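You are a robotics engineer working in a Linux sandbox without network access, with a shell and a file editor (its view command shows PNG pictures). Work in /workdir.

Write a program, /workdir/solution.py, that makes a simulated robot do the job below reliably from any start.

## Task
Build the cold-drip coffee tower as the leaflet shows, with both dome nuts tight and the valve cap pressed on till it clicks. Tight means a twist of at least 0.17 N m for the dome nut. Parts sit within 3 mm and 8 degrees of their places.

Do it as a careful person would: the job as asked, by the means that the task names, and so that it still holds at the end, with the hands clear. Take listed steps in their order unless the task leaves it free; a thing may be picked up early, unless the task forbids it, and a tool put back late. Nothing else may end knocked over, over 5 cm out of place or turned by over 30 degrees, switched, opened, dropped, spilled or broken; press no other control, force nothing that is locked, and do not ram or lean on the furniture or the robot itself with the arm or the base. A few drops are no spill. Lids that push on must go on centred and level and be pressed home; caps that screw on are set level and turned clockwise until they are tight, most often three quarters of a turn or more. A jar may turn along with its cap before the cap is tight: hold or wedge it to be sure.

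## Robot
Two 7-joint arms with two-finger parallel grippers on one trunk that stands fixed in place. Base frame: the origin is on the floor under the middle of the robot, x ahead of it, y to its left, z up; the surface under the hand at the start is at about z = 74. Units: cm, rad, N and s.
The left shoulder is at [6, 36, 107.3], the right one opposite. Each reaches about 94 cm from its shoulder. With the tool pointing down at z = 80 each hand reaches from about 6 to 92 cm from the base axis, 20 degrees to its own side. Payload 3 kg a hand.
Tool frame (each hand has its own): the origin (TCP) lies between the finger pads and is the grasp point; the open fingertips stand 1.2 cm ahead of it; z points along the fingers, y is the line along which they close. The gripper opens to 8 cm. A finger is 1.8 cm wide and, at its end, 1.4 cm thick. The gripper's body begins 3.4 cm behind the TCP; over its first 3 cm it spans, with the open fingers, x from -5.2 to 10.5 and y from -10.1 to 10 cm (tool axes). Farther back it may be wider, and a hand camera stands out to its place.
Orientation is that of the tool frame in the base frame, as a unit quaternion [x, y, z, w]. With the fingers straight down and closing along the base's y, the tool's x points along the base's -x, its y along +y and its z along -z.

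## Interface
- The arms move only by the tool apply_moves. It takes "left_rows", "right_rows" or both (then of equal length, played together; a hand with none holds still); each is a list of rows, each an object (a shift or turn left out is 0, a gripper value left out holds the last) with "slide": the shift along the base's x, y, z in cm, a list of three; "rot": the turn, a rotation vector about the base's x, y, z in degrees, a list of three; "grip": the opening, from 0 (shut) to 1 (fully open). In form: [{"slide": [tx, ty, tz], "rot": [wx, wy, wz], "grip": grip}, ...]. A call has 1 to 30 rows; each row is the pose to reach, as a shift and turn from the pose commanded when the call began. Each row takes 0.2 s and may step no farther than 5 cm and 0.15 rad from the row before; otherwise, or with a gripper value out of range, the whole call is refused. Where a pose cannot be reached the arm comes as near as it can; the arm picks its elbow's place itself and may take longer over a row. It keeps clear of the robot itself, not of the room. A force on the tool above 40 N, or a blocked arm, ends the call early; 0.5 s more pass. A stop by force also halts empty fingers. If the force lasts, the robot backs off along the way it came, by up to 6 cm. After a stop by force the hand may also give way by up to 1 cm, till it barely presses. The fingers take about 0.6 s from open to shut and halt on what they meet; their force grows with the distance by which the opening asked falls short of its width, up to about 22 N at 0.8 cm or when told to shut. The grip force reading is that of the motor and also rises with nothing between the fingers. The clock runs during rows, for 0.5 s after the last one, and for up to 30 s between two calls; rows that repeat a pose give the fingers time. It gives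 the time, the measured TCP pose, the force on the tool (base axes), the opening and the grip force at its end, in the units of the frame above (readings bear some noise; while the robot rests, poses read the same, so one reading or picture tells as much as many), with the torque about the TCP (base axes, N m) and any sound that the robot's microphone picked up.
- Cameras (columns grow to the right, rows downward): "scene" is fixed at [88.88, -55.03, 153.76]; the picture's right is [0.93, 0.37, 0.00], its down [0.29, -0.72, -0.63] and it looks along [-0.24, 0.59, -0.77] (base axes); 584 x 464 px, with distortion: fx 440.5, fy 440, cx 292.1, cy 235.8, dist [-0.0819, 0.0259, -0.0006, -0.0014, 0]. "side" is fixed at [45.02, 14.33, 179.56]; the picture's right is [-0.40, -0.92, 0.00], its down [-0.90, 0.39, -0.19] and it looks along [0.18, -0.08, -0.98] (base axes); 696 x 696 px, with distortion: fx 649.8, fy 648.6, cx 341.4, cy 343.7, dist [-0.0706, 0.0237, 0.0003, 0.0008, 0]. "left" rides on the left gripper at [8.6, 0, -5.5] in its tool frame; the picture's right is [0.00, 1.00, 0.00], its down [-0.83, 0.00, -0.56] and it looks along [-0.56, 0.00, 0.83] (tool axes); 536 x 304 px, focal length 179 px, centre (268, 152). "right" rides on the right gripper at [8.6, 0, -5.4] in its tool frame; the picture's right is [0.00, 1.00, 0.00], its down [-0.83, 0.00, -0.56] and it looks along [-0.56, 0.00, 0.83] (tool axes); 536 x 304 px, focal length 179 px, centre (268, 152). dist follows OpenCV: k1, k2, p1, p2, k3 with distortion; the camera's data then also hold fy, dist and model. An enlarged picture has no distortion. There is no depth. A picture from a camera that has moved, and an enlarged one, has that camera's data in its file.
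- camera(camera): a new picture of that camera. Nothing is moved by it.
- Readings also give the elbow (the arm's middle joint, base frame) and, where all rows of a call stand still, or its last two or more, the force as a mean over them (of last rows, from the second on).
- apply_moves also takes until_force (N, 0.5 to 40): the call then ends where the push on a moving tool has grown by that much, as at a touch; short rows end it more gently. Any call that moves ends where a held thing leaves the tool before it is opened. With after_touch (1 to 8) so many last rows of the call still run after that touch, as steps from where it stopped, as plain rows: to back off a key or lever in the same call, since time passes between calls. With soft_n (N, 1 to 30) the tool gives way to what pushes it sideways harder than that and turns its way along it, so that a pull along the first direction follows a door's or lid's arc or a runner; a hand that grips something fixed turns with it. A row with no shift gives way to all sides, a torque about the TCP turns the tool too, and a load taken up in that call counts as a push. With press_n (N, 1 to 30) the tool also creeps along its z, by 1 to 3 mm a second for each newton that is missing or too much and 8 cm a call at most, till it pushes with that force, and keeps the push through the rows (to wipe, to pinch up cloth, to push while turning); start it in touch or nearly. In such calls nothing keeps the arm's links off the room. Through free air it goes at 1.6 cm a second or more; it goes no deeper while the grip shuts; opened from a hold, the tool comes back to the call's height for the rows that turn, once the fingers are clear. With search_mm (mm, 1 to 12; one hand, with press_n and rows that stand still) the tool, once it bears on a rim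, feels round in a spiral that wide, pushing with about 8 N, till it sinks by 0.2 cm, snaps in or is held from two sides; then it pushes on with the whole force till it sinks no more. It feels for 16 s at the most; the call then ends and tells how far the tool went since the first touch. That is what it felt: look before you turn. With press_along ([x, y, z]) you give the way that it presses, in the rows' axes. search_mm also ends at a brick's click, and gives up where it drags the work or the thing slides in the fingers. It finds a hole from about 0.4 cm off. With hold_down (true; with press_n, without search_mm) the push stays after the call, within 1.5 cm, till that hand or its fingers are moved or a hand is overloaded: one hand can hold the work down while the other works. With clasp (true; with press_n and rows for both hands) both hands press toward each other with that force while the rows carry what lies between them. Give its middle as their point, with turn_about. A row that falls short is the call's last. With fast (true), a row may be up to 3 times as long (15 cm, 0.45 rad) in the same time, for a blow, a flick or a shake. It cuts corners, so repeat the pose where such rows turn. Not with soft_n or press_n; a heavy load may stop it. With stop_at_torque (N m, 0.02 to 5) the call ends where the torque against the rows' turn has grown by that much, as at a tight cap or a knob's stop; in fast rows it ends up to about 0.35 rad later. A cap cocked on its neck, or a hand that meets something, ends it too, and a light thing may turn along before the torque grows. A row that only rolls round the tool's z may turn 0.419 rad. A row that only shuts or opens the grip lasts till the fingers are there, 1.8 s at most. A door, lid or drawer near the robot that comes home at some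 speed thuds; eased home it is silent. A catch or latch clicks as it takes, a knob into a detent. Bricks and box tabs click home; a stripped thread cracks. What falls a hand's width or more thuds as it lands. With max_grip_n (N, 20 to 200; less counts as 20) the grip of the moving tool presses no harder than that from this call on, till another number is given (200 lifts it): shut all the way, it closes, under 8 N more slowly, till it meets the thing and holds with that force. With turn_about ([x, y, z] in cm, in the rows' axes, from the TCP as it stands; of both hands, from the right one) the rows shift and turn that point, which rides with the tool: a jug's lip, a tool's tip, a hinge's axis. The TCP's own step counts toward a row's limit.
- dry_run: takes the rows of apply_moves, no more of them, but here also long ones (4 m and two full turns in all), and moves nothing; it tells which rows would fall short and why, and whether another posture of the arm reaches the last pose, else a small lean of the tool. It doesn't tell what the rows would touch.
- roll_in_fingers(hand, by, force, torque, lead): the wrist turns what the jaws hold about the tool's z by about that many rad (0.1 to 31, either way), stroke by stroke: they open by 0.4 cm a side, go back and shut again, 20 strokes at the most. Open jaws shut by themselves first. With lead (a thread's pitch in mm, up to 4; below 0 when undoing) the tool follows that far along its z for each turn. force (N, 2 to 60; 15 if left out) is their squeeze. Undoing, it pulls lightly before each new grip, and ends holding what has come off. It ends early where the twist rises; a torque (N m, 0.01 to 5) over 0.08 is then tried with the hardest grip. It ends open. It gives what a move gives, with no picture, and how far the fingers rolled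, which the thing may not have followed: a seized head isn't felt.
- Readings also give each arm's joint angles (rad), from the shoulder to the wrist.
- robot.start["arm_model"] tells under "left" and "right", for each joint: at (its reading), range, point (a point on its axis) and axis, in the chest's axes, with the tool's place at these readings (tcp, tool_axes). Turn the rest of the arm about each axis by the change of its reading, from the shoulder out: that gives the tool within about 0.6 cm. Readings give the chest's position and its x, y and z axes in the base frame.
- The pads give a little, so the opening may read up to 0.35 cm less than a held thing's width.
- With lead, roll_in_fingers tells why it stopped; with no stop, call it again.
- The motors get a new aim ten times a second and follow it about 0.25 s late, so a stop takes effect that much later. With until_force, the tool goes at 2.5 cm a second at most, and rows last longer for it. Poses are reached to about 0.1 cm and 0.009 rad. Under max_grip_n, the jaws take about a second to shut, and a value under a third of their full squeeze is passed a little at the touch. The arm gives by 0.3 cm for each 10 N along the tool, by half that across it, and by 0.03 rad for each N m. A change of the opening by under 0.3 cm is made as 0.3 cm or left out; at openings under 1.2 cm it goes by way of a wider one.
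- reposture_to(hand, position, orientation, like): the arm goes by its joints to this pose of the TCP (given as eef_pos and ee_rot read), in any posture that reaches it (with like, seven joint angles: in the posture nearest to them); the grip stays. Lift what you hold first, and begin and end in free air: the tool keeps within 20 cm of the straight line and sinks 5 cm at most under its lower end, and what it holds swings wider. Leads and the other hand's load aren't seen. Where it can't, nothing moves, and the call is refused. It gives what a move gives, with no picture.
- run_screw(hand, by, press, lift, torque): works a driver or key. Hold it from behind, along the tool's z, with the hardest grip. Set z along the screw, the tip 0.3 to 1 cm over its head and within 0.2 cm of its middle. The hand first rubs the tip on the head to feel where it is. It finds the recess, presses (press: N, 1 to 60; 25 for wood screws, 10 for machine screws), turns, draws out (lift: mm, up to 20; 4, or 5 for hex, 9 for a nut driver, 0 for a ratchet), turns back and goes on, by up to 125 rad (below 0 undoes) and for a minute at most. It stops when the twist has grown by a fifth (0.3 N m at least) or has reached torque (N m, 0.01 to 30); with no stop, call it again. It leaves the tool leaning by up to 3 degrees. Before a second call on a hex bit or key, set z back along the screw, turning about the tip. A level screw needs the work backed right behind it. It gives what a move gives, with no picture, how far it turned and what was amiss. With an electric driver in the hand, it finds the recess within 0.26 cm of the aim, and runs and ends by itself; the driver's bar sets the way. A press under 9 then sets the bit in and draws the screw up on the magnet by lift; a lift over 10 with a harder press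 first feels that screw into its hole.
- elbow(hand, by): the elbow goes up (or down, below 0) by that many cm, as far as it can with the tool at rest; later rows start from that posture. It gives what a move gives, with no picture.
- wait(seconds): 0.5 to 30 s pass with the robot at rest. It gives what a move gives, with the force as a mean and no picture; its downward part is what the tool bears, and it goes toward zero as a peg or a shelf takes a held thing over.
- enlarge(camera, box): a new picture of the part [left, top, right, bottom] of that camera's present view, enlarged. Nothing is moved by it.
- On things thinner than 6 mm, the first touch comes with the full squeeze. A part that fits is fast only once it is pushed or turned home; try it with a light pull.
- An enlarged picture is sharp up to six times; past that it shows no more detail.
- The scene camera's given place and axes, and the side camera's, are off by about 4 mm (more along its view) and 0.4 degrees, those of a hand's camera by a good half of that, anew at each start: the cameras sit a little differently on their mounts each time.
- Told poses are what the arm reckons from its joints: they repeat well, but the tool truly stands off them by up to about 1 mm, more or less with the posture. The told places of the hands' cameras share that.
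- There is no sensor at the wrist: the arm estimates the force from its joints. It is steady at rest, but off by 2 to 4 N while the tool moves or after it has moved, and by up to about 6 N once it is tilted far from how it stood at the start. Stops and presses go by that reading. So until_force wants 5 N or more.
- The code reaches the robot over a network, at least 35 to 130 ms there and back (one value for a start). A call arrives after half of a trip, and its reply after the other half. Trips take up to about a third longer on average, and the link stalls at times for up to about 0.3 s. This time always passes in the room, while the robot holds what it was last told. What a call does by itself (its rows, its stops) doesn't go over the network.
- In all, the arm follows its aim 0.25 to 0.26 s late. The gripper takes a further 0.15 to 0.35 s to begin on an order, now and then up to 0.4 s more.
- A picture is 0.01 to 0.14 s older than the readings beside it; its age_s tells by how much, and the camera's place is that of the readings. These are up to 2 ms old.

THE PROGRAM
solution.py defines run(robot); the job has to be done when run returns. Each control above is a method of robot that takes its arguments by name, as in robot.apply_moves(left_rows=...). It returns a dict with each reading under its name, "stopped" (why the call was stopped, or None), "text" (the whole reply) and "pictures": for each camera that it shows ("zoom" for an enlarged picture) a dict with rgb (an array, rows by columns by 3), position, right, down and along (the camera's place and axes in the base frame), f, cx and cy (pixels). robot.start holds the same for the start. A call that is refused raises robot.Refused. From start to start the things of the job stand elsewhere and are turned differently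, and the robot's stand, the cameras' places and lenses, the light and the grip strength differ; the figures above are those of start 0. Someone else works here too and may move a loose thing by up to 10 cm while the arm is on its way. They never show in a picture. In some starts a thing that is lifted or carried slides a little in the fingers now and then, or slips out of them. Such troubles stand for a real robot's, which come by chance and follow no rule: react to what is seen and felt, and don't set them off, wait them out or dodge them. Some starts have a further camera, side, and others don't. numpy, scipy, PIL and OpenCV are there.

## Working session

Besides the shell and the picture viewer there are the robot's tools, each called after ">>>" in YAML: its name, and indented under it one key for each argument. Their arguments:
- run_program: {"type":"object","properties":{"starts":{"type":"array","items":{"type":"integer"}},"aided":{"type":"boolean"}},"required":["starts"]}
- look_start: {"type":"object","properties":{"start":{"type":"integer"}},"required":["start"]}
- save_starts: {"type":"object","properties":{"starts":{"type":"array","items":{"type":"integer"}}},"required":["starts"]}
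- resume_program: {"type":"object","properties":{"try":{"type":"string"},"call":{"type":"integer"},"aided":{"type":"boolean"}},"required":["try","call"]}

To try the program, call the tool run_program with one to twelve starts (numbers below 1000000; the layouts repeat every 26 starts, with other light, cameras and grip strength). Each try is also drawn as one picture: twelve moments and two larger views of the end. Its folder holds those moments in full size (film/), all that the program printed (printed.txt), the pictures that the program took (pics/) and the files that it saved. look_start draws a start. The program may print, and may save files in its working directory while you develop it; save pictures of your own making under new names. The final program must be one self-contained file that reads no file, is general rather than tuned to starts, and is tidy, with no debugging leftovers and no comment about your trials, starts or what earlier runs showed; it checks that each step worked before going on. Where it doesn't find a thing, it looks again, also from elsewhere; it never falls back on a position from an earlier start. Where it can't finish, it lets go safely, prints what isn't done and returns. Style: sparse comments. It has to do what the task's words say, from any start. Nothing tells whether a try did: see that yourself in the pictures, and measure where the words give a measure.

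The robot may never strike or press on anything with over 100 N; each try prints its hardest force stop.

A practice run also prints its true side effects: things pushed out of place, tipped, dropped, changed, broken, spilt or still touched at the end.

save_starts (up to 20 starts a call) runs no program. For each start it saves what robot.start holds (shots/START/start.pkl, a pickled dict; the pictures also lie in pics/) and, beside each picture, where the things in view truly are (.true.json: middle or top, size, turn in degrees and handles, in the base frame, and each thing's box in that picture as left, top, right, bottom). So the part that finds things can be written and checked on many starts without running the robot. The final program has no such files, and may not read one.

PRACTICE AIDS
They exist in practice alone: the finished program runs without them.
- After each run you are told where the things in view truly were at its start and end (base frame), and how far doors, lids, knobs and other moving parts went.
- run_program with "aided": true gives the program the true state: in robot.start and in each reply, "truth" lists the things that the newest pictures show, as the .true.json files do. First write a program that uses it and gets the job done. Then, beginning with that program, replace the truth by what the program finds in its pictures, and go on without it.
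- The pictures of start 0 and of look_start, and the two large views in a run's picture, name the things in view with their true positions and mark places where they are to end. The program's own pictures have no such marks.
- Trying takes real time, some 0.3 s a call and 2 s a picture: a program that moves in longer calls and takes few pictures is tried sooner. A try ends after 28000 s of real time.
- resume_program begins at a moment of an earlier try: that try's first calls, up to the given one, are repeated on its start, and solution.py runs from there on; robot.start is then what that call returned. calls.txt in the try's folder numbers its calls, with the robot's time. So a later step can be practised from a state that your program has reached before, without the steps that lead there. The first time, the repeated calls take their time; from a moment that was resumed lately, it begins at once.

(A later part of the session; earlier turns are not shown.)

```bash
cd /workdir; cat dev/p8_world.py dev/p9_build.py | head -c 29900
```

```text
# ---------------------------------------------------------------- keeping track of things

SURVEY = (((46, 40), (46, -8)), ((46, 8), (46, -42)), ((66, 4), (66, -40)), ((66, 40), (66, -4)))
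KIT = ('base', 'full rack', 'leaflet', 'shelf', 'shelf', 'holder', 'tank', 'glass', 'flask', 'lid', 'sieve',
       'funnel', 'filter', 'cap', 'nut', 'nut')
# Where a camera is taken to be calibrated: the tool's place from the base, its yaw and its pitch.
CALIBRATION = (((0, 4, 21), 50, 0), ((-3, -3, 21), -40, 0), ((2, 3, 21), -130, 0), ((-4, 7, 33), -90, 0),
               ((-6, -5, 33), 0, 0), ((-12, 3, 23), 0, -25))


class World:
    """What is known of the table, and the moves that keep clear of it."""

    def __init__(self, robot):
        self.rig = Rig(robot)
        self.tower, self.loose, self.fixtures, self.missing = [], [], [], list(KIT)
        self.clutter, self.calibrated, self.held = None, False, {}

    def bodies(self, *but):
        return [body for body in self.tower + self.loose + self.fixtures if body not in but]

    def near(self, point, *but):
        return [body for body in self.bodies(*but) if np.linalg.norm(body.centre - point) < body.radius + 16]

    def scene(self, hand, *but):
        idle = other(hand)
        balls = self.rig.arms[idle].all_balls(self.rig.joints(idle), self.rig.width(idle))
        return Scene(self.bodies(*but), balls, self.clutter)

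    def travel(self, hand, goal, opening=None):
        rig, balls = self.rig, hand_balls(max(opening or 0, self.rig.width(hand)))
        if hand in self.held:
            part, hold = self.held[hand]
            balls = np.vstack([balls, np.insert(part.at(inverse(hold)).skin(), 3, 0, 1)])
        for T in rig.arms[hand].route(rig.joints(hand), rig.tool(hand), goal, self.scene(hand), balls):
            rig.move(hand, T, opening)

    def park(self, hand):
        rig, arm = self.rig, self.rig.arms[hand]
        if np.linalg.norm(difference(rig.tool(hand), arm.home)[0]) > 0.5:
            self.travel(hand, arm.home)
        if np.abs(rig.joints(hand) - arm.home_joints).max() > 0.15:
            rig.reposture(hand)

    def photograph(self, shift):
        """Views of the whole table, by hand."""
        rig, views = self.rig, {hand: [] for hand in HANDS}
        z = max([112] + [body.T[2, 3] + body.height + 6 for body in self.tower])
        rig.move_both({hand: shifted(rig.tool(hand), (z - rig.tool(hand)[2, 3]) * Z) for hand in HANDS})
        for spots in SURVEY:
            rig.move_both({hand: pose(np.r_[spot + shift, z], DOWN) for hand, spot in zip(HANDS, spots)})
            for hand in HANDS:
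                views[hand].append(rig.panorama(hand))
        rig.move_both({hand: shifted(rig.arms[hand].home, (z - 112) * Z) for hand in HANDS})
        for hand in HANDS:
            self.park(hand)
        return views

    def calibrate(self, hand, base, wide):
        rig, side, close = self.rig, 1 if hand == 'left' else -1, []
        for (x, y, z), yaw, pitch in CALIBRATION:
            T = pose(base.T[:3, 3] + (x, side * y, z), spin(Z, side * yaw) @ spin(Y, pitch) @ DOWN)
            if np.isfinite(rig.arms[hand].rate(T[None], self.scene(hand), 8.0, 0.0, least=1.5)[0][0]):
                self.travel(hand, T)
                close.append(rig.look(hand, base.skin()))
        self.park(hand)
        mount, quality = calibrate(base.at(base.T), close + wide, self.near(base.centre, base))
        if len(close) < 3 or quality < 0.45:
            raise Trouble(f'the {hand} camera could not be calibrated')
        rig.mounts[hand] = mount
        for view in wide:
            view.T = view.told @ mount

    def find(self, views):
        for kind in list(self.missing):
            found = search(kind, views, self.bodies())
            if found and found[0][0] > 0.5:
                body = found[0][1]
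                self.missing.remove(kind)
                if kind == 'full rack':
                    self.fixtures.append(Body('rack', body.T))
                    self.loose += [Body(name, body.T @ pose((x, 0, z))) for name, x, z in RACKED]
                else:
                    (self.tower if kind == 'base' else self.loose if kind in GRIPS else self.fixtures).append(body)

    def recheck(self, views):
        """Fits the loose things anew, and counts those as missing that are no longer there."""
        for body in self.loose + [body for body in self.fixtures if body.kind == 'holder']:
            if refit(body, views, self.near(body.centre, body)) < 0.5:
                (self.loose if body in self.loose else self.fixtures).remove(body)
                self.missing.append(body.kind)

    def survey(self, shift=np.zeros(2)):
        by_hand = self.photograph(shift)
        views = by_hand['left'] + by_hand['right']
        if not self.calibrated:
            self.tower, self.loose, self.fixtures, self.missing = [], [], [], list(KIT)
            self.find(views)
            if not self.tower:
                raise Trouble('the base is not to be seen')
            for hand in HANDS:
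                self.calibrate(hand, self.tower[0], by_hand[hand])
            self.tower, self.loose, self.fixtures, self.missing = [], [], [], list(KIT)
            self.calibrated = True
        self.recheck(views)
        self.find(views)
        self.clutter = clutter_map(views, self.bodies())

    def track_base(self, hand):
        """Follows the base with all that stands on it, if the camera has it in view."""
        base, lens = self.tower[0], self.rig.lenses[hand]
        lens.T = self.rig.tool(hand) @ self.rig.cameras[hand]
        if lens.shows(lens.project(base.skin())).mean() > 0.6:
            seen, view = base.at(base.T), self.rig.look(hand, base.skin())
            motions = motions_at(base.centre, [0.7 * Z], [0.2 * X, 0.2 * Y])
            if fit([seen], [view], self.near(base.centre, base) + self.in_hands(), motions, 0.5) > 0.3:
                move = seen.T @ inverse(base.T)
                for body in self.tower:
                    body.T = move @ body.T

    def in_hands(self):
        return [part.at(self.rig.tool(hand) @ inverse(hold)) for hand, (part, hold) in self.held.items()]

    def track(self, members, view):
        """Fits members of the tower, which may lean and turn a little in their seats."""
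        for body in members:
            turns = [] if body.kind == 'base' else [0.8 * X, 0.8 * Y]
            turns += [] if body.kind in ROUND else [(3 if 'post' in body.kind else 1) * Z]
            seen = body.at(body.T)
            motions = motions_at(body.T[:3, 3], turns, [0.1 * X, 0.1 * Y])
            if fit([seen], [view], self.near(body.centre, body) + self.in_hands(), motions, 0.3) > 0.25:
                body.T = seen.T

    def track_held(self, hand, view):
        """Fits the part in the fingers, where it may have slid or swung."""
        (part, hold), tool = self.held[hand], self.rig.tool(hand)
        across, closing, along = tool[:3, :3].T
        down = closing * closing[2] - Z
        motions = motions_at(tool[:3, 3], [3 * closing, 0.6 * across, 0.6 * along],
                             [0.3 * down, 0.06 * across, 0.06 * along, 0.04 * closing])
        tries = []
        for slide, swing in product((0, 0.6, 1.2), (0, 8, -8)):
            seen = part.at(shifted(turned(tool @ inverse(hold), spin(closing, swing), tool[:3, 3]), slide * down))
            share = fit([seen], [view], self.near(seen.centre), motions, 0.35)
            tries.append((share - 0.04 * slide - 0.003 * abs(swing), seen.T))
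        share, part.T = max(tries, key=lambda pair: pair[0])
        if share < 0.2:
            raise Trouble(f'the {part.kind} is not seen in the fingers')
        self.held[hand] = part, inverse(part.T) @ tool


# ---------------------------------------------------------------- building

HOVER = 2.5
STROKE_STOP, TIGHT = 0.27, 0.22


class Builder(World):
    def place_of(self, step):
        kind, side, z = STEPS[step]
        return Body(kind, self.tower[0].T @ pose((side * POST_X, 0, z)))

    def parents(self, step):
        return [self.tower[k] for k in PARENTS[step]]

    def seat_of(self, step, end):
        """The planned end pose, brought onto the parts that take it as they now stand."""
        place, parents = self.place_of(step), self.parents(step)
        if parents[0].kind == 'base':
            mouths, R = [place.T[:3, 3]], parents[0].T[:3, :3]
        else:
            mouths = [carry(body.T, (3.0 if place.kind == 'needle' else body.height) * Z) for body in parents]
            R = parents[0].T[:3, :3]
        yaw = np.degrees(np.arctan2(*(mouths[0] - mouths[1])[1::-1])) if place.kind == 'shelf' else yaw_of(R)
        turn = 0 if place.kind in ROUND else (yaw - yaw_of(end) + 45) % 90 - 45
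        return pose(np.r_[np.mean(mouths, 0)[:2], place.T[2, 3]], spin(Z, turn) @ end[:3, :3])

    def goal(self, step, scene, tower):
        place, grip = self.place_of(step), GRIPS[STEPS[step][0]]
        if place.kind == 'nut':
            return NutSite(self.rig.arms, place, scene, grip.depth + HOVER, tower[PARENTS[step][0]])
        return Site(self.rig.arms, place.at(shifted(place.T, grip.drop * Z)), scene, grip.depth + HOVER - grip.drop)

    def plan(self, step, tower, loose):
        """The part that is best taken for a step, its ways to its place, and that place."""
        options = []
        for part in loose:
            rest = [body for body in loose if body is not part]
            if part.kind == STEPS[step][0] and not any(covers(body, part) for body in rest):
                scene = Scene(tower + rest + self.fixtures, clutter=self.clutter)
                goal = self.goal(step, scene, tower)
                options.append((part, transfers(Site(self.rig.arms, part, scene), goal), goal))
        if not options:
            raise Lost(f'no {STEPS[step][0]} is found')
        return min(options, key=lambda option: price(option[1]))

    def awkward(self):
        """The parts that will not go straight to their places when their turn comes, with those places."""
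        tower, loose, found = list(self.tower), list(self.loose), []
        for step in range(len(tower) - 1, len(STEPS)):
            if any(part.kind == STEPS[step][0] for part in loose):
                part, ways, goal = self.plan(step, tower, loose)
                loose.remove(part)
                if price(ways) > 8:
                    found.append((part, goal, price(ways)))
            tower.append(self.place_of(step))
        return found

    def spots(self, part):
        """Poses in which the part could be put down for a while, the handiest first."""
        scene, spots = Scene(self.bodies(part), clutter=self.clutter), []
        grid = np.array([(x, y, TABLE + 1.0) for x in range(44, 74, 2) for y in range(-36, 37, 2)])
        room = np.min([body.distance(grid) for body in scene.bodies] + [scene.room(grid) + 1], 0) - part.radius
        for k in np.argsort(np.hypot(grid[:, 0] - 56, grid[:, 1] / 2) / 4 - np.minimum(room, 6)):
            if room[k] > 0.5 and len(spots) < 6 and all(np.linalg.norm(grid[k] - spot) > 11 for spot in spots):
                spots.append(grid[k])
        vessel, poses = part.kind in ('glass', 'tank'), []
        for holder in self.fixtures:
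            for x in (4.6, -4.6) if vessel and holder.kind == 'holder' else ():
                if all(body.distance(carry(holder.T, (x, 0, 6))) > 3.3 for body in self.bodies(part, holder)):
                    poses.append(holder.T @ pose((x, 0, 0.9)))
        yaws = range(0, 360, 45) if vessel else (0,) if part.kind in ROUND else (0, 45, 90, 135)
        return poses + [shifted(resting(part.kind, VESSEL_RESTS[1] if vessel else UPRIGHT[0], yaw).T, spot * (1, 1, 0))
                        for spot in spots for yaw in yaws]

    def stage(self, part, goal, now):
        """Puts a part down where it is easier to bring to its goal from, if there is such a place."""
        arms, scene = self.rig.arms, Scene(self.bodies(part), clutter=self.clutter)
        source, best = Site(arms, part, scene), (np.inf, None)
        for T in self.spots(part):
            way = transfers(source, Site(arms, part.at(T), scene))
            if price(way) < min(best[0], now - 1):
                worst = max(price(way), price(transfers(Site(arms, part.at(T), goal.scene), goal)))
                best = min(best, (worst, way[0]), key=lambda pair: pair[0])
            if best[0] < 5.5:
                break
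        if best[0] < now - 1:
            self.pick(part, best[1])
            self.put_down(best[1].hand, best[1].end)
        return best[0] < now - 1

    def pick(self, part, way):
        rig, hand, grip = self.rig, way.hand, GRIPS[part.kind]
        self.travel(hand, backed(part.T @ way.hold, BACK_OFF), grip.width + grip.gap)
        for _ in range(3):
            seen = part.at(part.T)
            if refit(seen, [rig.look(hand, part.skin())], self.near(part.centre, part), 0.7) < 0.45:
                raise Lost(f'the {part.kind} is no longer where it was')
            moved, part.T = np.abs(seen.skin() - part.skin()).max(), seen.T
            rig.settle(hand, backed(part.T @ way.hold, BACK_OFF if moved > 0.5 else BACK_OFF - 1))
            if moved <= 0.5:
                break
        if rig.feel(hand, backed(part.T @ way.hold, 0.3), 10, 0.5):
            raise Lost(f'the hand met something on its way to the {part.kind}')
        rig.settle(hand, part.T @ way.hold)
        hold = inverse(part.T) @ rig.tool(hand)
        if not -0.65 < rig.jaws(hand, 0) - grip.width < 0.2:
            raise Lost(f'the {part.kind} is not in the fingers')
        self.loose.remove(part)
        self.held[hand] = part, hold
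        rig.move(hand, shifted(rig.tool(hand), LIFT * Z), step=1.5)
        self.track_held(hand, rig.look(hand, part.at(rig.tool(hand) @ inverse(hold)).skin()))

    def release(self, hand):
        rig, (part, hold) = self.rig, self.held.pop(hand)
        part.T = rig.tool(hand) @ inverse(hold)
        self.loose.append(part)
        rig.jaws(hand, GRIPS[part.kind].width + GRIPS[part.kind].gap)
        rig.move(hand, backed(rig.tool(hand), BACK_OFF), step=1.5)

    def put_down(self, hand, end):
        rig, part = self.rig, self.held[hand][0]
        self.travel(hand, shifted(end, LIFT * Z) @ self.held[hand][1])
        self.track_held(hand, rig.look(hand, part.at(shifted(end, LIFT * Z)).skin()))
        rig.settle(hand, shifted(end, (LIFT - 1) * Z) @ self.held[hand][1])
        rig.feel(hand, shifted(end, -0.8 * Z) @ self.held[hand][1], 6)
        self.release(hand)
        refit(part, [rig.look(hand, part.skin())], self.near(part.centre, part))
        self.park(hand)

    def aim(self, hand, step, end):
        """Looks at the held part together with what takes it, and gives its end pose."""
        part, parents = self.in_hands()[0], self.parents(step)
        points = np.vstack([body.skin() for body in parents])
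        view = self.rig.look(hand, np.vstack([part.skin(), points[np.linalg.norm(points - end[:3, 3], axis=1) < 11]]))
        self.track_held(hand, view)
        if part.kind != 'shelf':
            self.track(parents, view)
        return self.seat_of(step, end)

    def insert(self, hand, step, end):
        """Brings the held part into its seat."""
        rig, grip = self.rig, GRIPS[STEPS[step][0]]

        def over(height):
            return shifted(end, height * Z) @ self.held[hand][1]

        end = self.seat_of(step, end)
        self.travel(hand, over(grip.depth + HOVER))
        self.track_base(hand)
        for attempt in range(3):
            end = self.aim(hand, step, end)
            rig.move(hand, over(grip.depth + 1.0), step=1.5)
            end = self.aim(hand, step, end)
            rig.settle(hand, over(grip.depth + 0.35))
            rig.feel(hand, over(grip.drop or -0.5), 8)
            short = (rig.tool(hand) @ inverse(self.held[hand][1]))[2, 3] - end[2, 3] - grip.drop
            if short < 0.25 + grip.stand:
                return end
            rig.move(hand, over(grip.depth + HOVER), step=1.0)
        raise Trouble(f'the {STEPS[step][0]} does not go into its seat')

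    def steady(self, hand, post, hold):
        """Takes hold of a post from the side and brings it upright and square."""
        rig, step = self.rig, self.tower.index(post) - 1
        self.travel(hand, backed(post.T @ hold, BACK_OFF), 3.6)
        self.track_base(hand)
        self.track([post], rig.look(hand, post.skin()))
        place = self.place_of(step).T
        square = place @ pose(R=spin(Z, 90 * round((yaw_of(post.T) - yaw_of(place)) / 90)))
        T = pose((post.T @ hold)[:3, 3], (square @ hold)[:3, :3])
        rig.settle(hand, backed(T, BACK_OFF - 1))
        if rig.feel(hand, T, 10, 0.5) or not 1.7 < rig.jaws(hand, 0) < 2.3:
            raise Trouble('the post is not in the fingers')
        rig.settle(hand, shifted(square @ hold, (rig.tool(hand) - square @ hold)[2, 3] * Z))
        post.T = square

    def free_turn(self, hand, seated, axis, way):
        """How many degrees the hand can turn round the nut, anticlockwise (1) or clockwise (-1)."""
        path = np.array([turned(seated, spin(Z, way * turn), axis) for turn in range(5, 171, 5)])
        ease, gap = self.rig.arms[hand].sweep(self.rig.joints(hand), path, self.scene(hand), hand_balls(3.7))
        return 5 * int(np.cumprod((ease > 0) & (gap > 0.1)).sum())

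    def tighten(self, hand, end):
        """Turns the nut down in strokes until it bears the twist of a tight one."""
        rig, start, hold = self.rig, self.rig.tool(hand), self.held[hand][1]
        axis, lowest = (start @ inverse(hold))[:3, 3], (end @ hold)[2, 3] - start[2, 3]
        forth = self.free_turn(hand, shifted(start, lowest * Z), axis, -1)
        back = min(self.free_turn(hand, shifted(start, lowest * Z), axis, 1), 170 - forth)
        if back + forth < 35:
            raise Trouble('there is no room to turn the nut')
        at = total = 0.0

        def sweep(to, opening=None, step=7.0, **options):
            turns = np.linspace(at, to, int(abs(to - at) / step) + 2)[1:]
            sunk = np.maximum(-0.05 - (total + (opening is None) * (at - turns)) / 3600, lowest)
            path = np.array([shifted(turned(start, spin(Z, turn), axis), z * Z) for turn, z in zip(turns, sunk)])
            stopped = rig.play({hand: path}, opening, **options)
            return stopped, to + np.degrees(difference(path[-1], rig.tool(hand))[1][2])

        def twist():
            reply = rig.call('wait', seconds=0.5)
            return (reply[hand + '_torque'][2] - reply[other(hand) + '_torque'][2]) / 2

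        for _ in range(8 + 9 * 360 // (back + forth - 12)):
            stopped, reached = sweep(12 - forth, stop_at_torque=STROKE_STOP)
            total, at = total + at - reached, reached
            if stopped or total > 7 * 360:
                at = sweep(at - 12, step=3.0)[1]
                loaded = twist()
                rig.jaws(hand, 3.7)
                if loaded - twist() > TIGHT and total > 4 * 360:
                    return
            rig.jaws(hand, 3.7)
            at = sweep(back, 3.7)[1]
            if not 2.25 < rig.jaws(hand, 0) < 2.7:
                raise Trouble('the nut is not in the fingers')
        raise Trouble('the nut does not get tight')

    def press_cap(self, hand, end):
        rig = self.rig
        for force in (14, 20, 26):
            if 'snap' not in rig.sounds:
                rig.feel(hand, shifted(end, -1.0 * Z) @ self.held[hand][1], force, 0.2)
        if 'snap' not in rig.sounds:
            raise Trouble('the cap did not click')

    def verify(self, hand, step, part, end):
        seen, view = part.at(end), self.rig.look(hand, part.at(end).skin())
        turns = [2 * X, 2 * Y] + ([] if part.kind in ROUND else [3 * Z])
        motions = motions_at(end[:3, 3], turns, [0.08 * X, 0.08 * Y, 0.25 * Z])
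        share = fit([seen], [view], self.near(seen.centre, part), motions, 0.4)
        part.T = seen.T
        off = seen.centre - part.at(end).centre
        if share < 0.25 or abs(off[2]) > 0.3 or np.hypot(*off[:2]) > 0.5 or angle(seen.T[:3, 2], Z) > 5:
            raise Lost(f'the {part.kind} does not sit in its place')
        part.T[2, 3] = end[2, 3]
        self.loose.remove(part)
        self.tower.append(part)

    def do_step(self, step):
        rig, kind = self.rig, STEPS[step][0]
        part, ways, goal = self.plan(step, self.tower, self.loose)
        if price(ways) > 8 and self.stage(part, goal, price(ways)):
            part, ways, goal = self.plan(step, self.tower, self.loose)
        if not ways:
            raise Trouble(f'no way is found to bring the {kind} to its place')
        way, hand = ways[0], ways[0].hand
        if kind == 'shelf':
            self.travel(hand, shifted(way.end, (GRIPS[kind].depth + HOVER) * Z) @ way.hold)
            self.track_base(hand)
            self.track(self.parents(step), rig.look(hand, np.vstack([body.skin() for body in self.parents(step)])))
            self.park(hand)
        if kind == 'nut':
            self.pick(part, way)
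            self.travel(hand, rig.arms[hand].home)
            self.steady(other(hand), self.parents(step)[0], goal.steady[hand, way.pitches])
        else:
            self.pick(part, way)
        rig.sounds = ''
        end = self.insert(hand, step, way.end)
        if kind == 'nut':
            self.tighten(hand, end)
        if kind == 'cap':
            self.press_cap(hand, end)
        self.release(hand)
        self.verify(hand, step, part, end)
        self.park(hand)
        if kind == 'nut':
            rig.jaws(other(hand), 3.6)
            rig.move(other(hand), backed(rig.tool(other(hand)), BACK_OFF), step=1.5)
            self.park(other(hand))

    def let_go(self):
        """Puts down what is held and takes both hands out of the way."""
        rig = self.rig
        for hand in HANDS:
            if hand in self.held and rig.width(hand) < 0.5 * GRIPS[self.held[hand][0].kind].width:
                self.missing.append(self.held.pop(hand)[0].kind)
            if hand in self.held:
                raise NotImplementedError
            if np.linalg.norm(difference(rig.tool(hand), rig.arms[hand].home)[0]) > 0.5:
                rig.jaws(hand, rig.width(hand) + 1.2)
                rig.move(hand, backed(rig.tool(hand), BACK_OFF), step=1.5)
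            self.park(hand)

    def build(self):
        troubles, unsure, pending = 0, True, []
        while len(self.tower) <= len(STEPS) and troubles < 6:
            try:
                if unsure:
                    self.survey()
                    unsure, pending = False, self.awkward()
                pending = [entry for entry in pending if entry[0] in self.loose and not self.stage(*entry)]
                self.do_step(len(self.tower) - 1)
            except Trouble as trouble:
                print('Trying again:', trouble)
                troubles, unsure = troubles + 1, True
                self.let_go()


def covers(upper, lower):
    """Whether a thing lies on another."""
    return upper.kind == lower.kind == 'shelf' and upper.distance(lower.skin() + 1.2 * Z).min() < -0.3


def run(robot):
    Builder(robot).build()
```

```bash
cd /workdir; cat dev/hooks.py dev/mk.py dev/t8.py dev/dbg.py dev/all.sh dev/lib.py | head -c 20000
```

```text
# ======================= development hooks
import pickle as _pk, time as _tm, sys as _sys, traceback as _tb
np.set_printoptions(precision=2, suppress=True, linewidth=200)
_L = dict(calls=0, rig=None, fits=[], truth={}, t0=_tm.time(), quiet=0, states=[])
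_NAMES={'tower base':'base','coffee flask':'flask','flask funnel':'funnel','tower shelf':'shelf','brew glass':'glass','filter disc':'filter','drip sieve':'sieve','dome nut':'nut','water tank':'tank','valve needle':'needle','tank lid':'lid','valve cap':'cap'}
def _log(*a):
    r = _L['rig']; print('[%d %.0fs]' % (_L['calls'], r.now.get('clock', 0) if r else 0), *a)
def _wrap(owner, name):
    def deco(f):
        old = globals()[name] if owner is None else getattr(owner, name)
        new = lambda *a, **k: f(old, *a, **k)
        globals().__setitem__(name, new) if owner is None else setattr(owner, name, new)
    return deco
def _err(body, view=None):
    T = [t for t in (getattr(view, 'truth', None) or []) if _NAMES.get(t['name'], t['name']) == body.kind]
    if not T: return ''
    t = min(T, key=lambda t: np.linalg.norm(body.centre - t['centre']))
    if np.linalg.norm(body.centre - t['centre']) > 6: return ''
    return 'ERR %s tilt %.1f/%d' % (body.centre - t['centre'], angle(body.T[:3, 2], Z), t['tilt']) + ('' if body.kind in ROUND else ' yaw %.1f' % ((yaw_of(body.T) - t['yaw'] + 45) % 90 - 45))
@_wrap(Rig, 'call')
def _(old, self, name, **k):
    _L['rig'] = self; _L['calls'] += 1
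    r = old(self, name, **k)
    if 'pictures' in r and r['pictures']:
        for p in r['pictures'].values(): p['no'] = _L['calls']; p['truth'] = r.get('truth')
    extra = [l[:160] for l in r.get('text', '').split('\n') if not l.startswith(('left_', 'right_', 'chest', 'clock', 'left joints', 'right joints'))]
    if name in ('apply_moves', 'reposture_to') and extra and not (len(extra) == 1 and 'asked' in extra[0]): _log('  ', name, extra)
    return r
@_wrap(Rig, 'view')
def _(old, self, hand, picture):
    v = old(self, hand, picture); v.no, v.truth, v.mount, v.hand = picture.get('no'), picture.get('truth'), self.mounts[hand], hand
    return v
@_wrap(None, 'fit')
def _(old, bodies, views, others, motions, reach=.25):
    before = [b.T.copy() for b in bodies]; s = old(bodies, views, others, motions, reach)
    if len(views) == 1 and not _L['quiet']:
        v = views[0]; _L['last'] = s
        _L['fits'].append(dict(no=v.no, mount=v.mount, screens=[(b.T, b.solids[0].y) for b in v.screens], kind=bodies[0].kind, before=before[0], after=bodies[0].T.copy(), share=s, others=[(b.kind, b.T) for b in others], motions=motions, reach=reach, by=_sys._getframe(2).f_code.co_name, truth=v.truth))
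        by = _L['fits'][-1]['by']
        if by in ('track', 'track_base', 'verify'):
            b = bodies[0]; _log('    %s %s share %.2f moved %s turn %s' % (by, b.kind, s, b.centre - b.at(before[0]).centre, np.degrees(difference(before[0], b.T)[1])), _err(b, v))
    return s
@_wrap(None, 'refit')
def _(old, body, views, others, rough=1.):
    c = body.centre; m = old(body, views, others, rough)
    if len(views) == 1: _log('    refit %s merit %.2f share %.2f moved %s' % (body.kind, m, _L.get('last', 0), body.centre - c), _err(body, views[0]))
    elif _sys._getframe(2).f_code.co_name == 'recheck': _log('    recheck %s merit %.2f moved %s' % (body.kind, m, body.centre - c))
    return m
@_wrap(None, 'search')
def _(old, kind, *a, **k):
    _L['quiet'] += 1; F = old(kind, *a, **k); _L['quiet'] -= 1
    _log('    search', kind, [(round(float(m), 2), b.centre.round(1).tolist(), int(angle(b.T[:3, 2], Z))) for m, b in F[:2]]); return F
@_wrap(None, 'calibrate')
def _(old, base, views, others):
    m, q = old(base, views, others); _log('calibrated n', len(views), 'q %.2f' % q, m[:3, 3], np.degrees(rotvec(m[:3, :3])), base.centre); return m, q
@_wrap(World, 'track_held')
def _(old, self, hand, view):
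    part, h0 = self.held[hand]; n = len(_L['fits'])
    try: old(self, hand, view)
    finally:
        h = self.held[hand][1]; R = self.rig.tool(hand)[:3, :3]; a, b = inverse(h0), inverse(h); p = inverse(h0) @ pose(h0[:3, 3])
        _log('    held %s shares %s slid(tool) %s swung %s w %.2f' % (part.kind, [int(100 * f['share']) for f in _L['fits'][n:]], carry(b, h0[:3, 3]), np.degrees(difference(a, b)[1]), self.rig.width(hand)), _err(part, view))
@_wrap(Rig, 'feel')
def _(old, self, hand, T, force, step=.3):
    s = old(self, hand, T, force, step); _log('    feel %g met %s left %s F %s' % (force, s, self.tool(hand)[:3, 3] - T[:3, 3], self.now[hand + '_wrist_force'])); return s
@_wrap(Builder, 'pick')
def _(old, self, part, way):
    _log('  pick', part.kind, part.centre, 'tilt %d' % angle(part.T[:3, 2], Z), way.hand, 'cost %.1f lean %d/%d hold %s' % (way.cost, angle((part.T @ way.hold)[:3, 2], -Z), angle((way.end @ way.hold)[:3, 2], -Z), way.hold[:3, 3]), 'to', way.end[:3, 3]); return old(self, part, way)
@_wrap(Builder, 'awkward')
def _(old, self):
    r = old(self); _log('awkward', [(p.kind, round(float(c), 1)) for p, g, c in r]); return r
def _dump(self):
    body = lambda b: (b.kind, b.T)
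    _L['states'].append(dict(call=_L['calls'], tower=list(map(body, self.tower)), loose=list(map(body, self.loose)), fixtures=list(map(body, self.fixtures)), missing=list(self.missing), mounts=dict(self.rig.mounts), clutter=self.clutter, start={k: _L['start'][k] for k in ('arm_model', 'chest position', 'chest axes')}))
@_wrap(Builder, 'do_step')
def _(old, self, step):
    _log('STEP', step, STEPS[step][0], 'real %.0f' % (_tm.time() - _L['t0'])); _dump(self)
    if step >= _STOP_AT: raise SystemError('stop')
    return old(self, step)
@_wrap(Builder, 'free_turn')
def _(old, *a):
    r = old(*a); _log('    free turn', a[-1], r); return r
@_wrap(Rig, 'play')
def _(old, self, paths, opening=None, **o):
    r = old(self, paths, opening, **o)
    if _sys._getframe(2).f_code.co_name == 'sweep' and opening is None:
        h = next(iter(paths)); n = self.now
        _log('    stroke', r, 'z %.2f w %.2f' % (n[h + '_eef_pos'][2], self.width(h)), 'F', n[h + '_wrist_force'], 'Tz', n[h + '_torque'][2], 'helper F', n[other(h) + '_wrist_force'], 'Tz', n[other(h) + '_torque'][2])
    return r
@_wrap(Builder, 'let_go')
def _(old, self):
    print(''.join(_tb.format_tb(_sys.exc_info()[2])[-3:])[-700:] if _sys.exc_info()[2] else ''); return old(self)
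@_wrap(Builder, '__init__')
def _(old, self, robot):
    if _STATE:
        import base64, zlib
        S = _pk.loads(zlib.decompress(base64.b64decode(_STATE))); _L['calls'] = S['call']
        for k, v in S['start'].items(): robot.start.setdefault(k, v)
        robot.start.update(robot.wait(seconds=.5)); _L['calls'] += 1
    _L['start'] = robot.start; old(self, robot); _L['b'] = self
    if _STATE:
        self.tower, self.loose, self.fixtures = ([Body(k, np.array(T)) for k, T in S[n]] for n in ('tower', 'loose', 'fixtures'))
        self.missing, self.rig.mounts, self.calibrated = S['missing'], {h: np.array(m) for h, m in S['mounts'].items()}, True
        self.clutter = np.frombuffer(S['clutter'][0], np.uint8).reshape(S['clutter'][1]).astype(np.float32) / 20
        real = self.survey; self.survey = lambda *a, **k: setattr(self, 'survey', real)
@_wrap(None, 'run')
def _(old, robot):
    try: old(robot)
    except BaseException: print(_tb.format_exc()[-1500:])
    finally:
        _pk.dump(dict(fits=_L['fits'], states=_L['states']), open('log.pkl', 'wb'))
        for _ in range(40): print()
        _log('END tower', len(_L['b'].tower) - 1, 'real %.0f' % (_tm.time() - _L['t0']))
"""mk.py [final] | [stop=N] [try=NNN_startS step=K]"""
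import sys,glob,pickle,base64,zlib,numpy as np
a=dict((x.split('=')+[''])[:2] for x in sys.argv[1:])
src=''.join(open(f).read() for f in sorted(glob.glob('/workdir/dev/p[0-9]_*.py')))
if 'final' not in a:
    st=''
    if 'try' in a:
        S=[s for s in pickle.load(open('/workdir/runs/%s/log.pkl'%a['try'],'rb'))['states'] if len(s['tower'])-1==int(a['step'])][int(a.get('n',0))]
        S=dict(S)
        for n in ('tower','loose','fixtures'): S[n]=[(k,T.tolist()) for k,T in S[n]]
        S['mounts']={h:m.tolist() for h,m in S['mounts'].items()}; c=np.uint8(np.minimum(S['clutter'],12)*20); S['clutter']=(c.tobytes(),c.shape)
        st=base64.b64encode(zlib.compress(pickle.dumps(S))).decode(); print('resume call',S['call'])
    src+='\n_STOP_AT=%s\n_STATE=%r\n'%(a.get('stop',99),st)+open('/workdir/dev/hooks.py').read()
open('/workdir/solution.py','w').write(src); compile(src,'solution.py','exec')
"""kinematic mock: whole executive without vision"""
exec(open('/workdir/dev/lib.py').read())
import traceback
VERB='-v' in sys.argv
class Mock:
    class Refused(Exception): pass
    def __init__(s,D):
        s.start=dict(D['start']); s.A={h:Arm(s.start,h) for h in HANDS}; s.q={h:np.array(s.start[h+'_joint angles']) for h in HANDS}; s.w={h:8. for h in HANDS}; s.clock=0; s.b=None; s.notes=[]; s.turned=0
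        s.start.update(s.read())
    def T(s,h): return s.A[h].chain(s.q[h][None])[0][0]
    def read(s,**k):
        r=dict(stopped=None,clock=s.clock,text='')
        for h in HANDS:
            T=s.T(h); r.update({h+'_eef_pos':T[:3,3].tolist(),h+'_ee_rot':Rotation.from_matrix(T[:3,:3]).as_quat().tolist(),h+'_joint angles':s.q[h].tolist(),h+'_gripper_width':s.w[h],h+'_torque':[0,0,(.3 if h==s.turner else -.3) if s.turned>2100 and s.w[s.turner]<3 else 0] if s.turned else [0,0,0]})
        r.update(k); return r
    def camera(s,camera):
        T=s.T(camera); R=T[:3,:3]
        return dict(pictures={camera:dict(rgb=np.zeros((304,536,3)),position=carry(T,CAMERA_AT),right=R@Y,down=R@np.cross(CAMERA_AXIS,Y),along=R@CAMERA_AXIS,f=179.3,cx=268.,cy=152.)})
    def enlarge(s,camera,box): return dict(pictures=dict(zoom=dict(s.camera(camera)['pictures'][camera],rgb=np.zeros((4,4,3)))))
    def wait(s,seconds): s.clock+=seconds; return s.read()
    def reposture_to(s,hand,position,orientation,like): s.q[hand]=np.array(like); s.clock+=3; s.notes.append('R'); return s.read()
    def apply_moves(s,left_rows=None,right_rows=None,**o):
        for h,rows in(('left',left_rows),('right',right_rows)):
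            if not rows: continue
            assert len(rows)<=30
            T0=last=s.T(h)
            for i,r in enumerate(rows):
                T=pose(T0[:3,3]+r.get('slide',0),Rotation.from_rotvec(r.get('rot',[0,0,0]),degrees=True).as_matrix()@T0[:3,:3]); d,w=difference(last,T); last=T
                assert np.linalg.norm(d)<=5 and np.linalg.norm(w)<=.15,(d,w)
                s.q[h]=s.A[h].follow(T[None],s.q[h][None],4)[0]
                if 'grip' in r:
                    s.w[h]=r['grip']*8
                    if r['grip']==0: s.w[h]=s.expect(h)
                if 'stop_at_torque' in o:
                    s.turned+=np.degrees(np.linalg.norm(w)); s.turner=h
                    if s.turned>2160: return s.read(stopped='asked')
            e=np.linalg.norm(difference(s.T(h),T)[0])
            if e>.2: s.notes.append('short %.1f'%e)
            s.clock+=(.2*len(rows)+.6)/(2 if left_rows and right_rows else 1)
        return s.read(heard='snap')
    def expect(s,h):
        p=s.T(h)[:3,3]
        if h in s.b.held: return 2.45
        b=min(s.b.loose+s.b.tower,key=lambda b:b.distance(p)); return GRIPS[b.kind].width-.05
fit=lambda *a,**k:.6
refit=lambda *a,**k:.9
Rig.panorama=lambda self,hand:View(self.enlarge(hand,[0,0,1,1]))
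calibrate=lambda b,v,o:(np.eye(4),.6)
_feel=Rig.feel
def feel(self,hand,T,force,step=.3):
    k=sys._getframe(1).f_code.co_name
    return _feel(self,hand,shifted(T,{'insert':0 if self.robot.b.held[hand][0].kind=='filter' else .5,'put_down':.8}[k]*Z) if k in('insert','put_down') else T,force,step)
Rig.feel=feel
World.track_held=lambda *a:None
_pick=Builder.pick
def pick(self,part,way):
    self.rig.robot.turned=0
    if VERB or way.cost>7 or np.linalg.norm(way.end[:2,3]-self.tower[0].T[:2,3])>8 or part.kind=='nut': self.rig.robot.notes.append('%s %s%s'%(part.kind,describe(way,part),' STAGE' if np.linalg.norm(way.end[:2,3]-self.tower[0].T[:2,3])>8 else ''))
    _pick(self,part,way)
Builder.pick=pick
_ft=Builder.free_turn
def ft(self,*a):
    r=_ft(self,*a); self.rig.robot.notes.append('t%d'%r); return r
Builder.free_turn=ft
def let_go(self): raise SystemError(traceback.format_exc()[-(1500 if VERB else 420):])
Builder.let_go=let_go
for s in [int(a) for a in sys.argv[1:] if a.isdigit()]:
    V,D=views_of(s); K=world_of(s); C=clutter_map(V,K); M=Mock(D); B=M.b=Builder(M); t=time.time()
    def find(views,B=B,K=K):
        B.tower=[K[0]]; B.loose=[b for b in K if b.kind in GRIPS]; B.fixtures=[b for b in K[1:] if b.kind not in GRIPS]; B.missing=[]
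    B.find=find; _cm=clutter_map; clutter_map=lambda *a:C
    try: B.build()
    except SystemError as e: M.notes.append(str(e))
    except Exception: M.notes.append(traceback.format_exc()[-400:])
    clutter_map=_cm
    print(s,'tower',len(B.tower)-1,'sim %.0f real %.0f'%(M.clock,time.time()-t),' | '.join(n for n in M.notes if n!='R')[-900:],flush=True)
import glob,pickle,json,sys,os,time
sys.path.insert(0,'/workdir/dev')
from mont import mont
def load_data(s):
    f=[g for g in glob.glob(f'/workdir/runs/*_start{s}/data.pkl') if int(os.path.basename(os.path.dirname(g))[:3]) in (8,16,17)][0]
    return pickle.load(open(f,'rb'))
NAMES={'tower base':'base','coffee flask':'flask','flask funnel':'funnel','tower shelf':'shelf','brew glass':'glass','filter disc':'filter','drip sieve':'sieve','dome nut':'nut','water tank':'tank','valve needle':'needle','tank lid':'lid'}
def truth(s):
    o={}
    for f in sorted(glob.glob(f'/workdir/shots/{s}/pics/*.true.json')):
        d=json.load(open(f))['things']
        for t in d: o[(t['name'],tuple(t['centre']))]=t
    return list(o.values())
def true_body(t):
    b=Body(NAMES.get(t['name'],t['name'])); b.T=pose(np.array(t['centre'])-Z*b.height/2,spin(Z,t['yaw'])); b.tilt=t['tilt']; return b
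def loadpic(f):
    c=json.load(open(f[:-4]+'.json')); c['rgb']=cv2.imread(f)[...,::-1].copy(); return c
def rgb_of(view):
    g,r,b=np.moveaxis(view.image,2,0); return np.clip(np.exp(np.dstack([g+b/2,g,g+r/2]))-16,0,255).astype(np.uint8)
def overlay(view,bodies,others=(),k=2,img=None,step=0.25,crop=None):
    im=rgb_of(view) if img is None else img
    im=cv2.resize((255*(im/255.)**.75).astype(np.uint8),None,fx=k,fy=k,interpolation=cv2.INTER_CUBIC)
    al=[]
    for b in bodies:
        P,uv,n,tone,o=view.edges(b,[x for x in list(others)+list(bodies) if x is not b],step); al.append(uv)
        for p,oo in zip((uv+.5)*k-.5,o): cv2.circle(im,(int(p[0]*16),int(p[1]*16)),14,(0,255,0) if oo else (255,255,0),-1,cv2.LINE_AA,4)
    if crop is not None and len(np.vstack(al)):
        a=np.vstack(al); lo=np.maximum((a.min(0)-crop)*k,0).astype(int); hi=((a.max(0)+crop)*k).astype(int); im=im[lo[1]:hi[1],lo[0]:hi[0]]
    return np.ascontiguousarray(im)
def fitsize(im,w,h):
    s=min(w/im.shape[1],h/im.shape[0]); return cv2.resize(im,None,fx=s,fy=s,interpolation=cv2.INTER_AREA if s<1 else cv2.INTER_CUBIC)
def cal_of(s,D=None,verbose=False,use=range(6)):
    D=D or load_data(s); M={}
    tb=[true_body(t) for t in D['start']['truth'] if t['name']=='tower base'][0]
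    for h in HANDS:
        vs=[View(p) for p in D['log'] if p['hand']==h and p['tag'] in ['cal%d'%k for k in use]]
        vs+=survey_views(D,{h:np.eye(4) for h in HANDS})[HANDS.index(h)::2]
        b=tb.at(shifted(tb.T,[.3,-.2,0])); M[h],q=calibrate(b,vs,[])
        if verbose:
            res=[]
            for v in vs:
                v.T=v.told@M[h]; c=b.at(b.T.copy()); fit([c],[v],[],motions_at(c.centre,[Z],[X*.3,Y*.3]),.1); res.append(np.linalg.norm(c.centre-b.centre))
            print(s,h[0],'err',b.centre-tb.centre,round(yaw_of(b.T)-yaw_of(tb.T),1),'q %.2f'%q,M[h][:3,3],np.degrees(rotvec(M[h][:3,:3])),np.array(res))
    return M
def survey_views(D,M):
    out=[]
    for k in range(3):
        for h in HANDS:
            wide=[p for p in D['log'] if p['hand']==h and p['tag']=='wide%d'%k][0]
            tiles=[p for p in D['log'] if p['hand']==h and p['tag']=='survey%d'%k]
            out.append(View(mosaic(wide,tiles),M[h]))
    return out
def views_of(s):
    MM=pickle.load(open('/workdir/dev/mounts.pkl','rb')); D=load_data(s); return survey_views(D,MM[s]),D
def truth_now(s,D):
    o={}
    for t in truth(s): o[(t['name'],tuple(np.round(np.array(t['centre'])/3)))]=t
    for t in D['start']['truth']:
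        if not any(np.linalg.norm(np.array(t['centre'])-u['centre'])<1.5 and u['name']==t['name'] for u in o.values()): o[(t['name'],len(o))]=t
    return list(o.values())
def ortho(V,z=74.5,res=.25,box=(30,104,-70,62)):
    xs=np.arange(box[1],box[0],-res); ys=np.arange(box[3],box[2],-res); g=np.dstack([*np.meshgrid(xs,ys,indexing='ij'),np.full((len(xs),len(ys)),z)])
    best=np.full(g.shape[:2],1e9); out=np.zeros(g.shape,np.uint8)
    for v in V:
        uv=v.project(g); d=np.where(v.shows(uv),np.linalg.norm(g-v.eye,axis=2),1e9); m=d<best; best[m]=d[m]; out[m]=sample(rgb_of(v),uv)[m]
    return out
def world_of(s):
    K=[Body(k,T) for k,T in pickle.load(open('/workdir/dev/found%d.pkl'%s,'rb'))]
    r=[b for b in K if b.kind=='full rack'][0]; K.remove(r); K.append(Body('rack',r.T))
    K+=[Body(k,r.T@pose((x,0,z))) for k,x,z in RACKED]
    return K
def describe(t,part):
    P=part.T@t.hold; Q=t.end@t.hold
    return '%s c%.1f lean %d/%d'%(t.hand[0],t.cost,angle(P[:3,2],-Z),angle(Q[:3,2],-Z))
def load_log(run): return pickle.load(open('/workdir/runs/%s/log.pkl'%run,'rb'))
def view_of(run,f):
    v=View(loadpic(zoom_file(run,f['no'])),f['mount']); v.no=f['no']
    v.screens=[hand_body(T@pose(3.4*Z),2*(y-.72)) for T,y in f['screens']]; return v
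def show_fits(run,F,k=1,cols=3,crop=None,which='after',raw=False,size=None):
    ims=[]
    for f in F:
        v=view_of(f.get('run',run),f); im=overlay(v,[Body(f['kind'],f[which])],[Body(a,T) for a,T in f['others']],k=k,crop=crop,step=(100 if raw else .25) )
        if size: im=fitsize(im,*size)
        cv2.putText(im,'%d %s %s %d'%(f['no'],f['by'][:9],f['kind'],100*f['share']),(3,14),0,.45,(255,255,255),1,cv2.LINE_AA); ims.append(im)
    mont(ims,'/workdir/v/a.png',cols)
def best_fits(L):
    o={}
    for f in L['fits']:
        key=(f['no'],f['kind'],f['by'],tuple(np.round(f['after'][:2,3]/4)) if f['by']=='track' else 0)
        if key not in o or f['by']=='refit' or (f['by']=='track_held' and f['share']>o[key]['share']+.08): o[key]=f
    return list(o.values())
@cache
def zoom_files(run):
    nos=[int(l.split()[0]) for l in open('/workdir/runs/%s/calls.txt'%run) if 'enlarge' in l]
    fs=sorted(glob.glob('/workdir/runs/%s/pics/*_zoom.png'%run),key=lambda f:int(os.path.basename(f).split('_')[0]))
    return dict(zip(nos[::-1],fs[::-1]))
def zoom_file(run,no): return zoom_files(run)[no]
export OMP_NUM_THREADS=1 OPENBLAS_NUM_THREADS=1; (python3 dev/$1.py 0 1 2 3 4 5 6 7 8 9 > v/o1.txt 2>&1 &  python3 dev/$1.py 10 11 12 13 14 15 16 17 18 19 > v/o2.txt 2>&1; wait); cat v/o1.txt v/o2.txt | head -c 12000
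import glob
for _f in sorted(glob.glob('/workdir/dev/p[0-9]_*.py'))+['/workdir/dev/dbg.py']: exec(compile(open(_f).read(),_f,'exec'))
np.set_printoptions(precision=2,suppress=True,linewidth=170)
```

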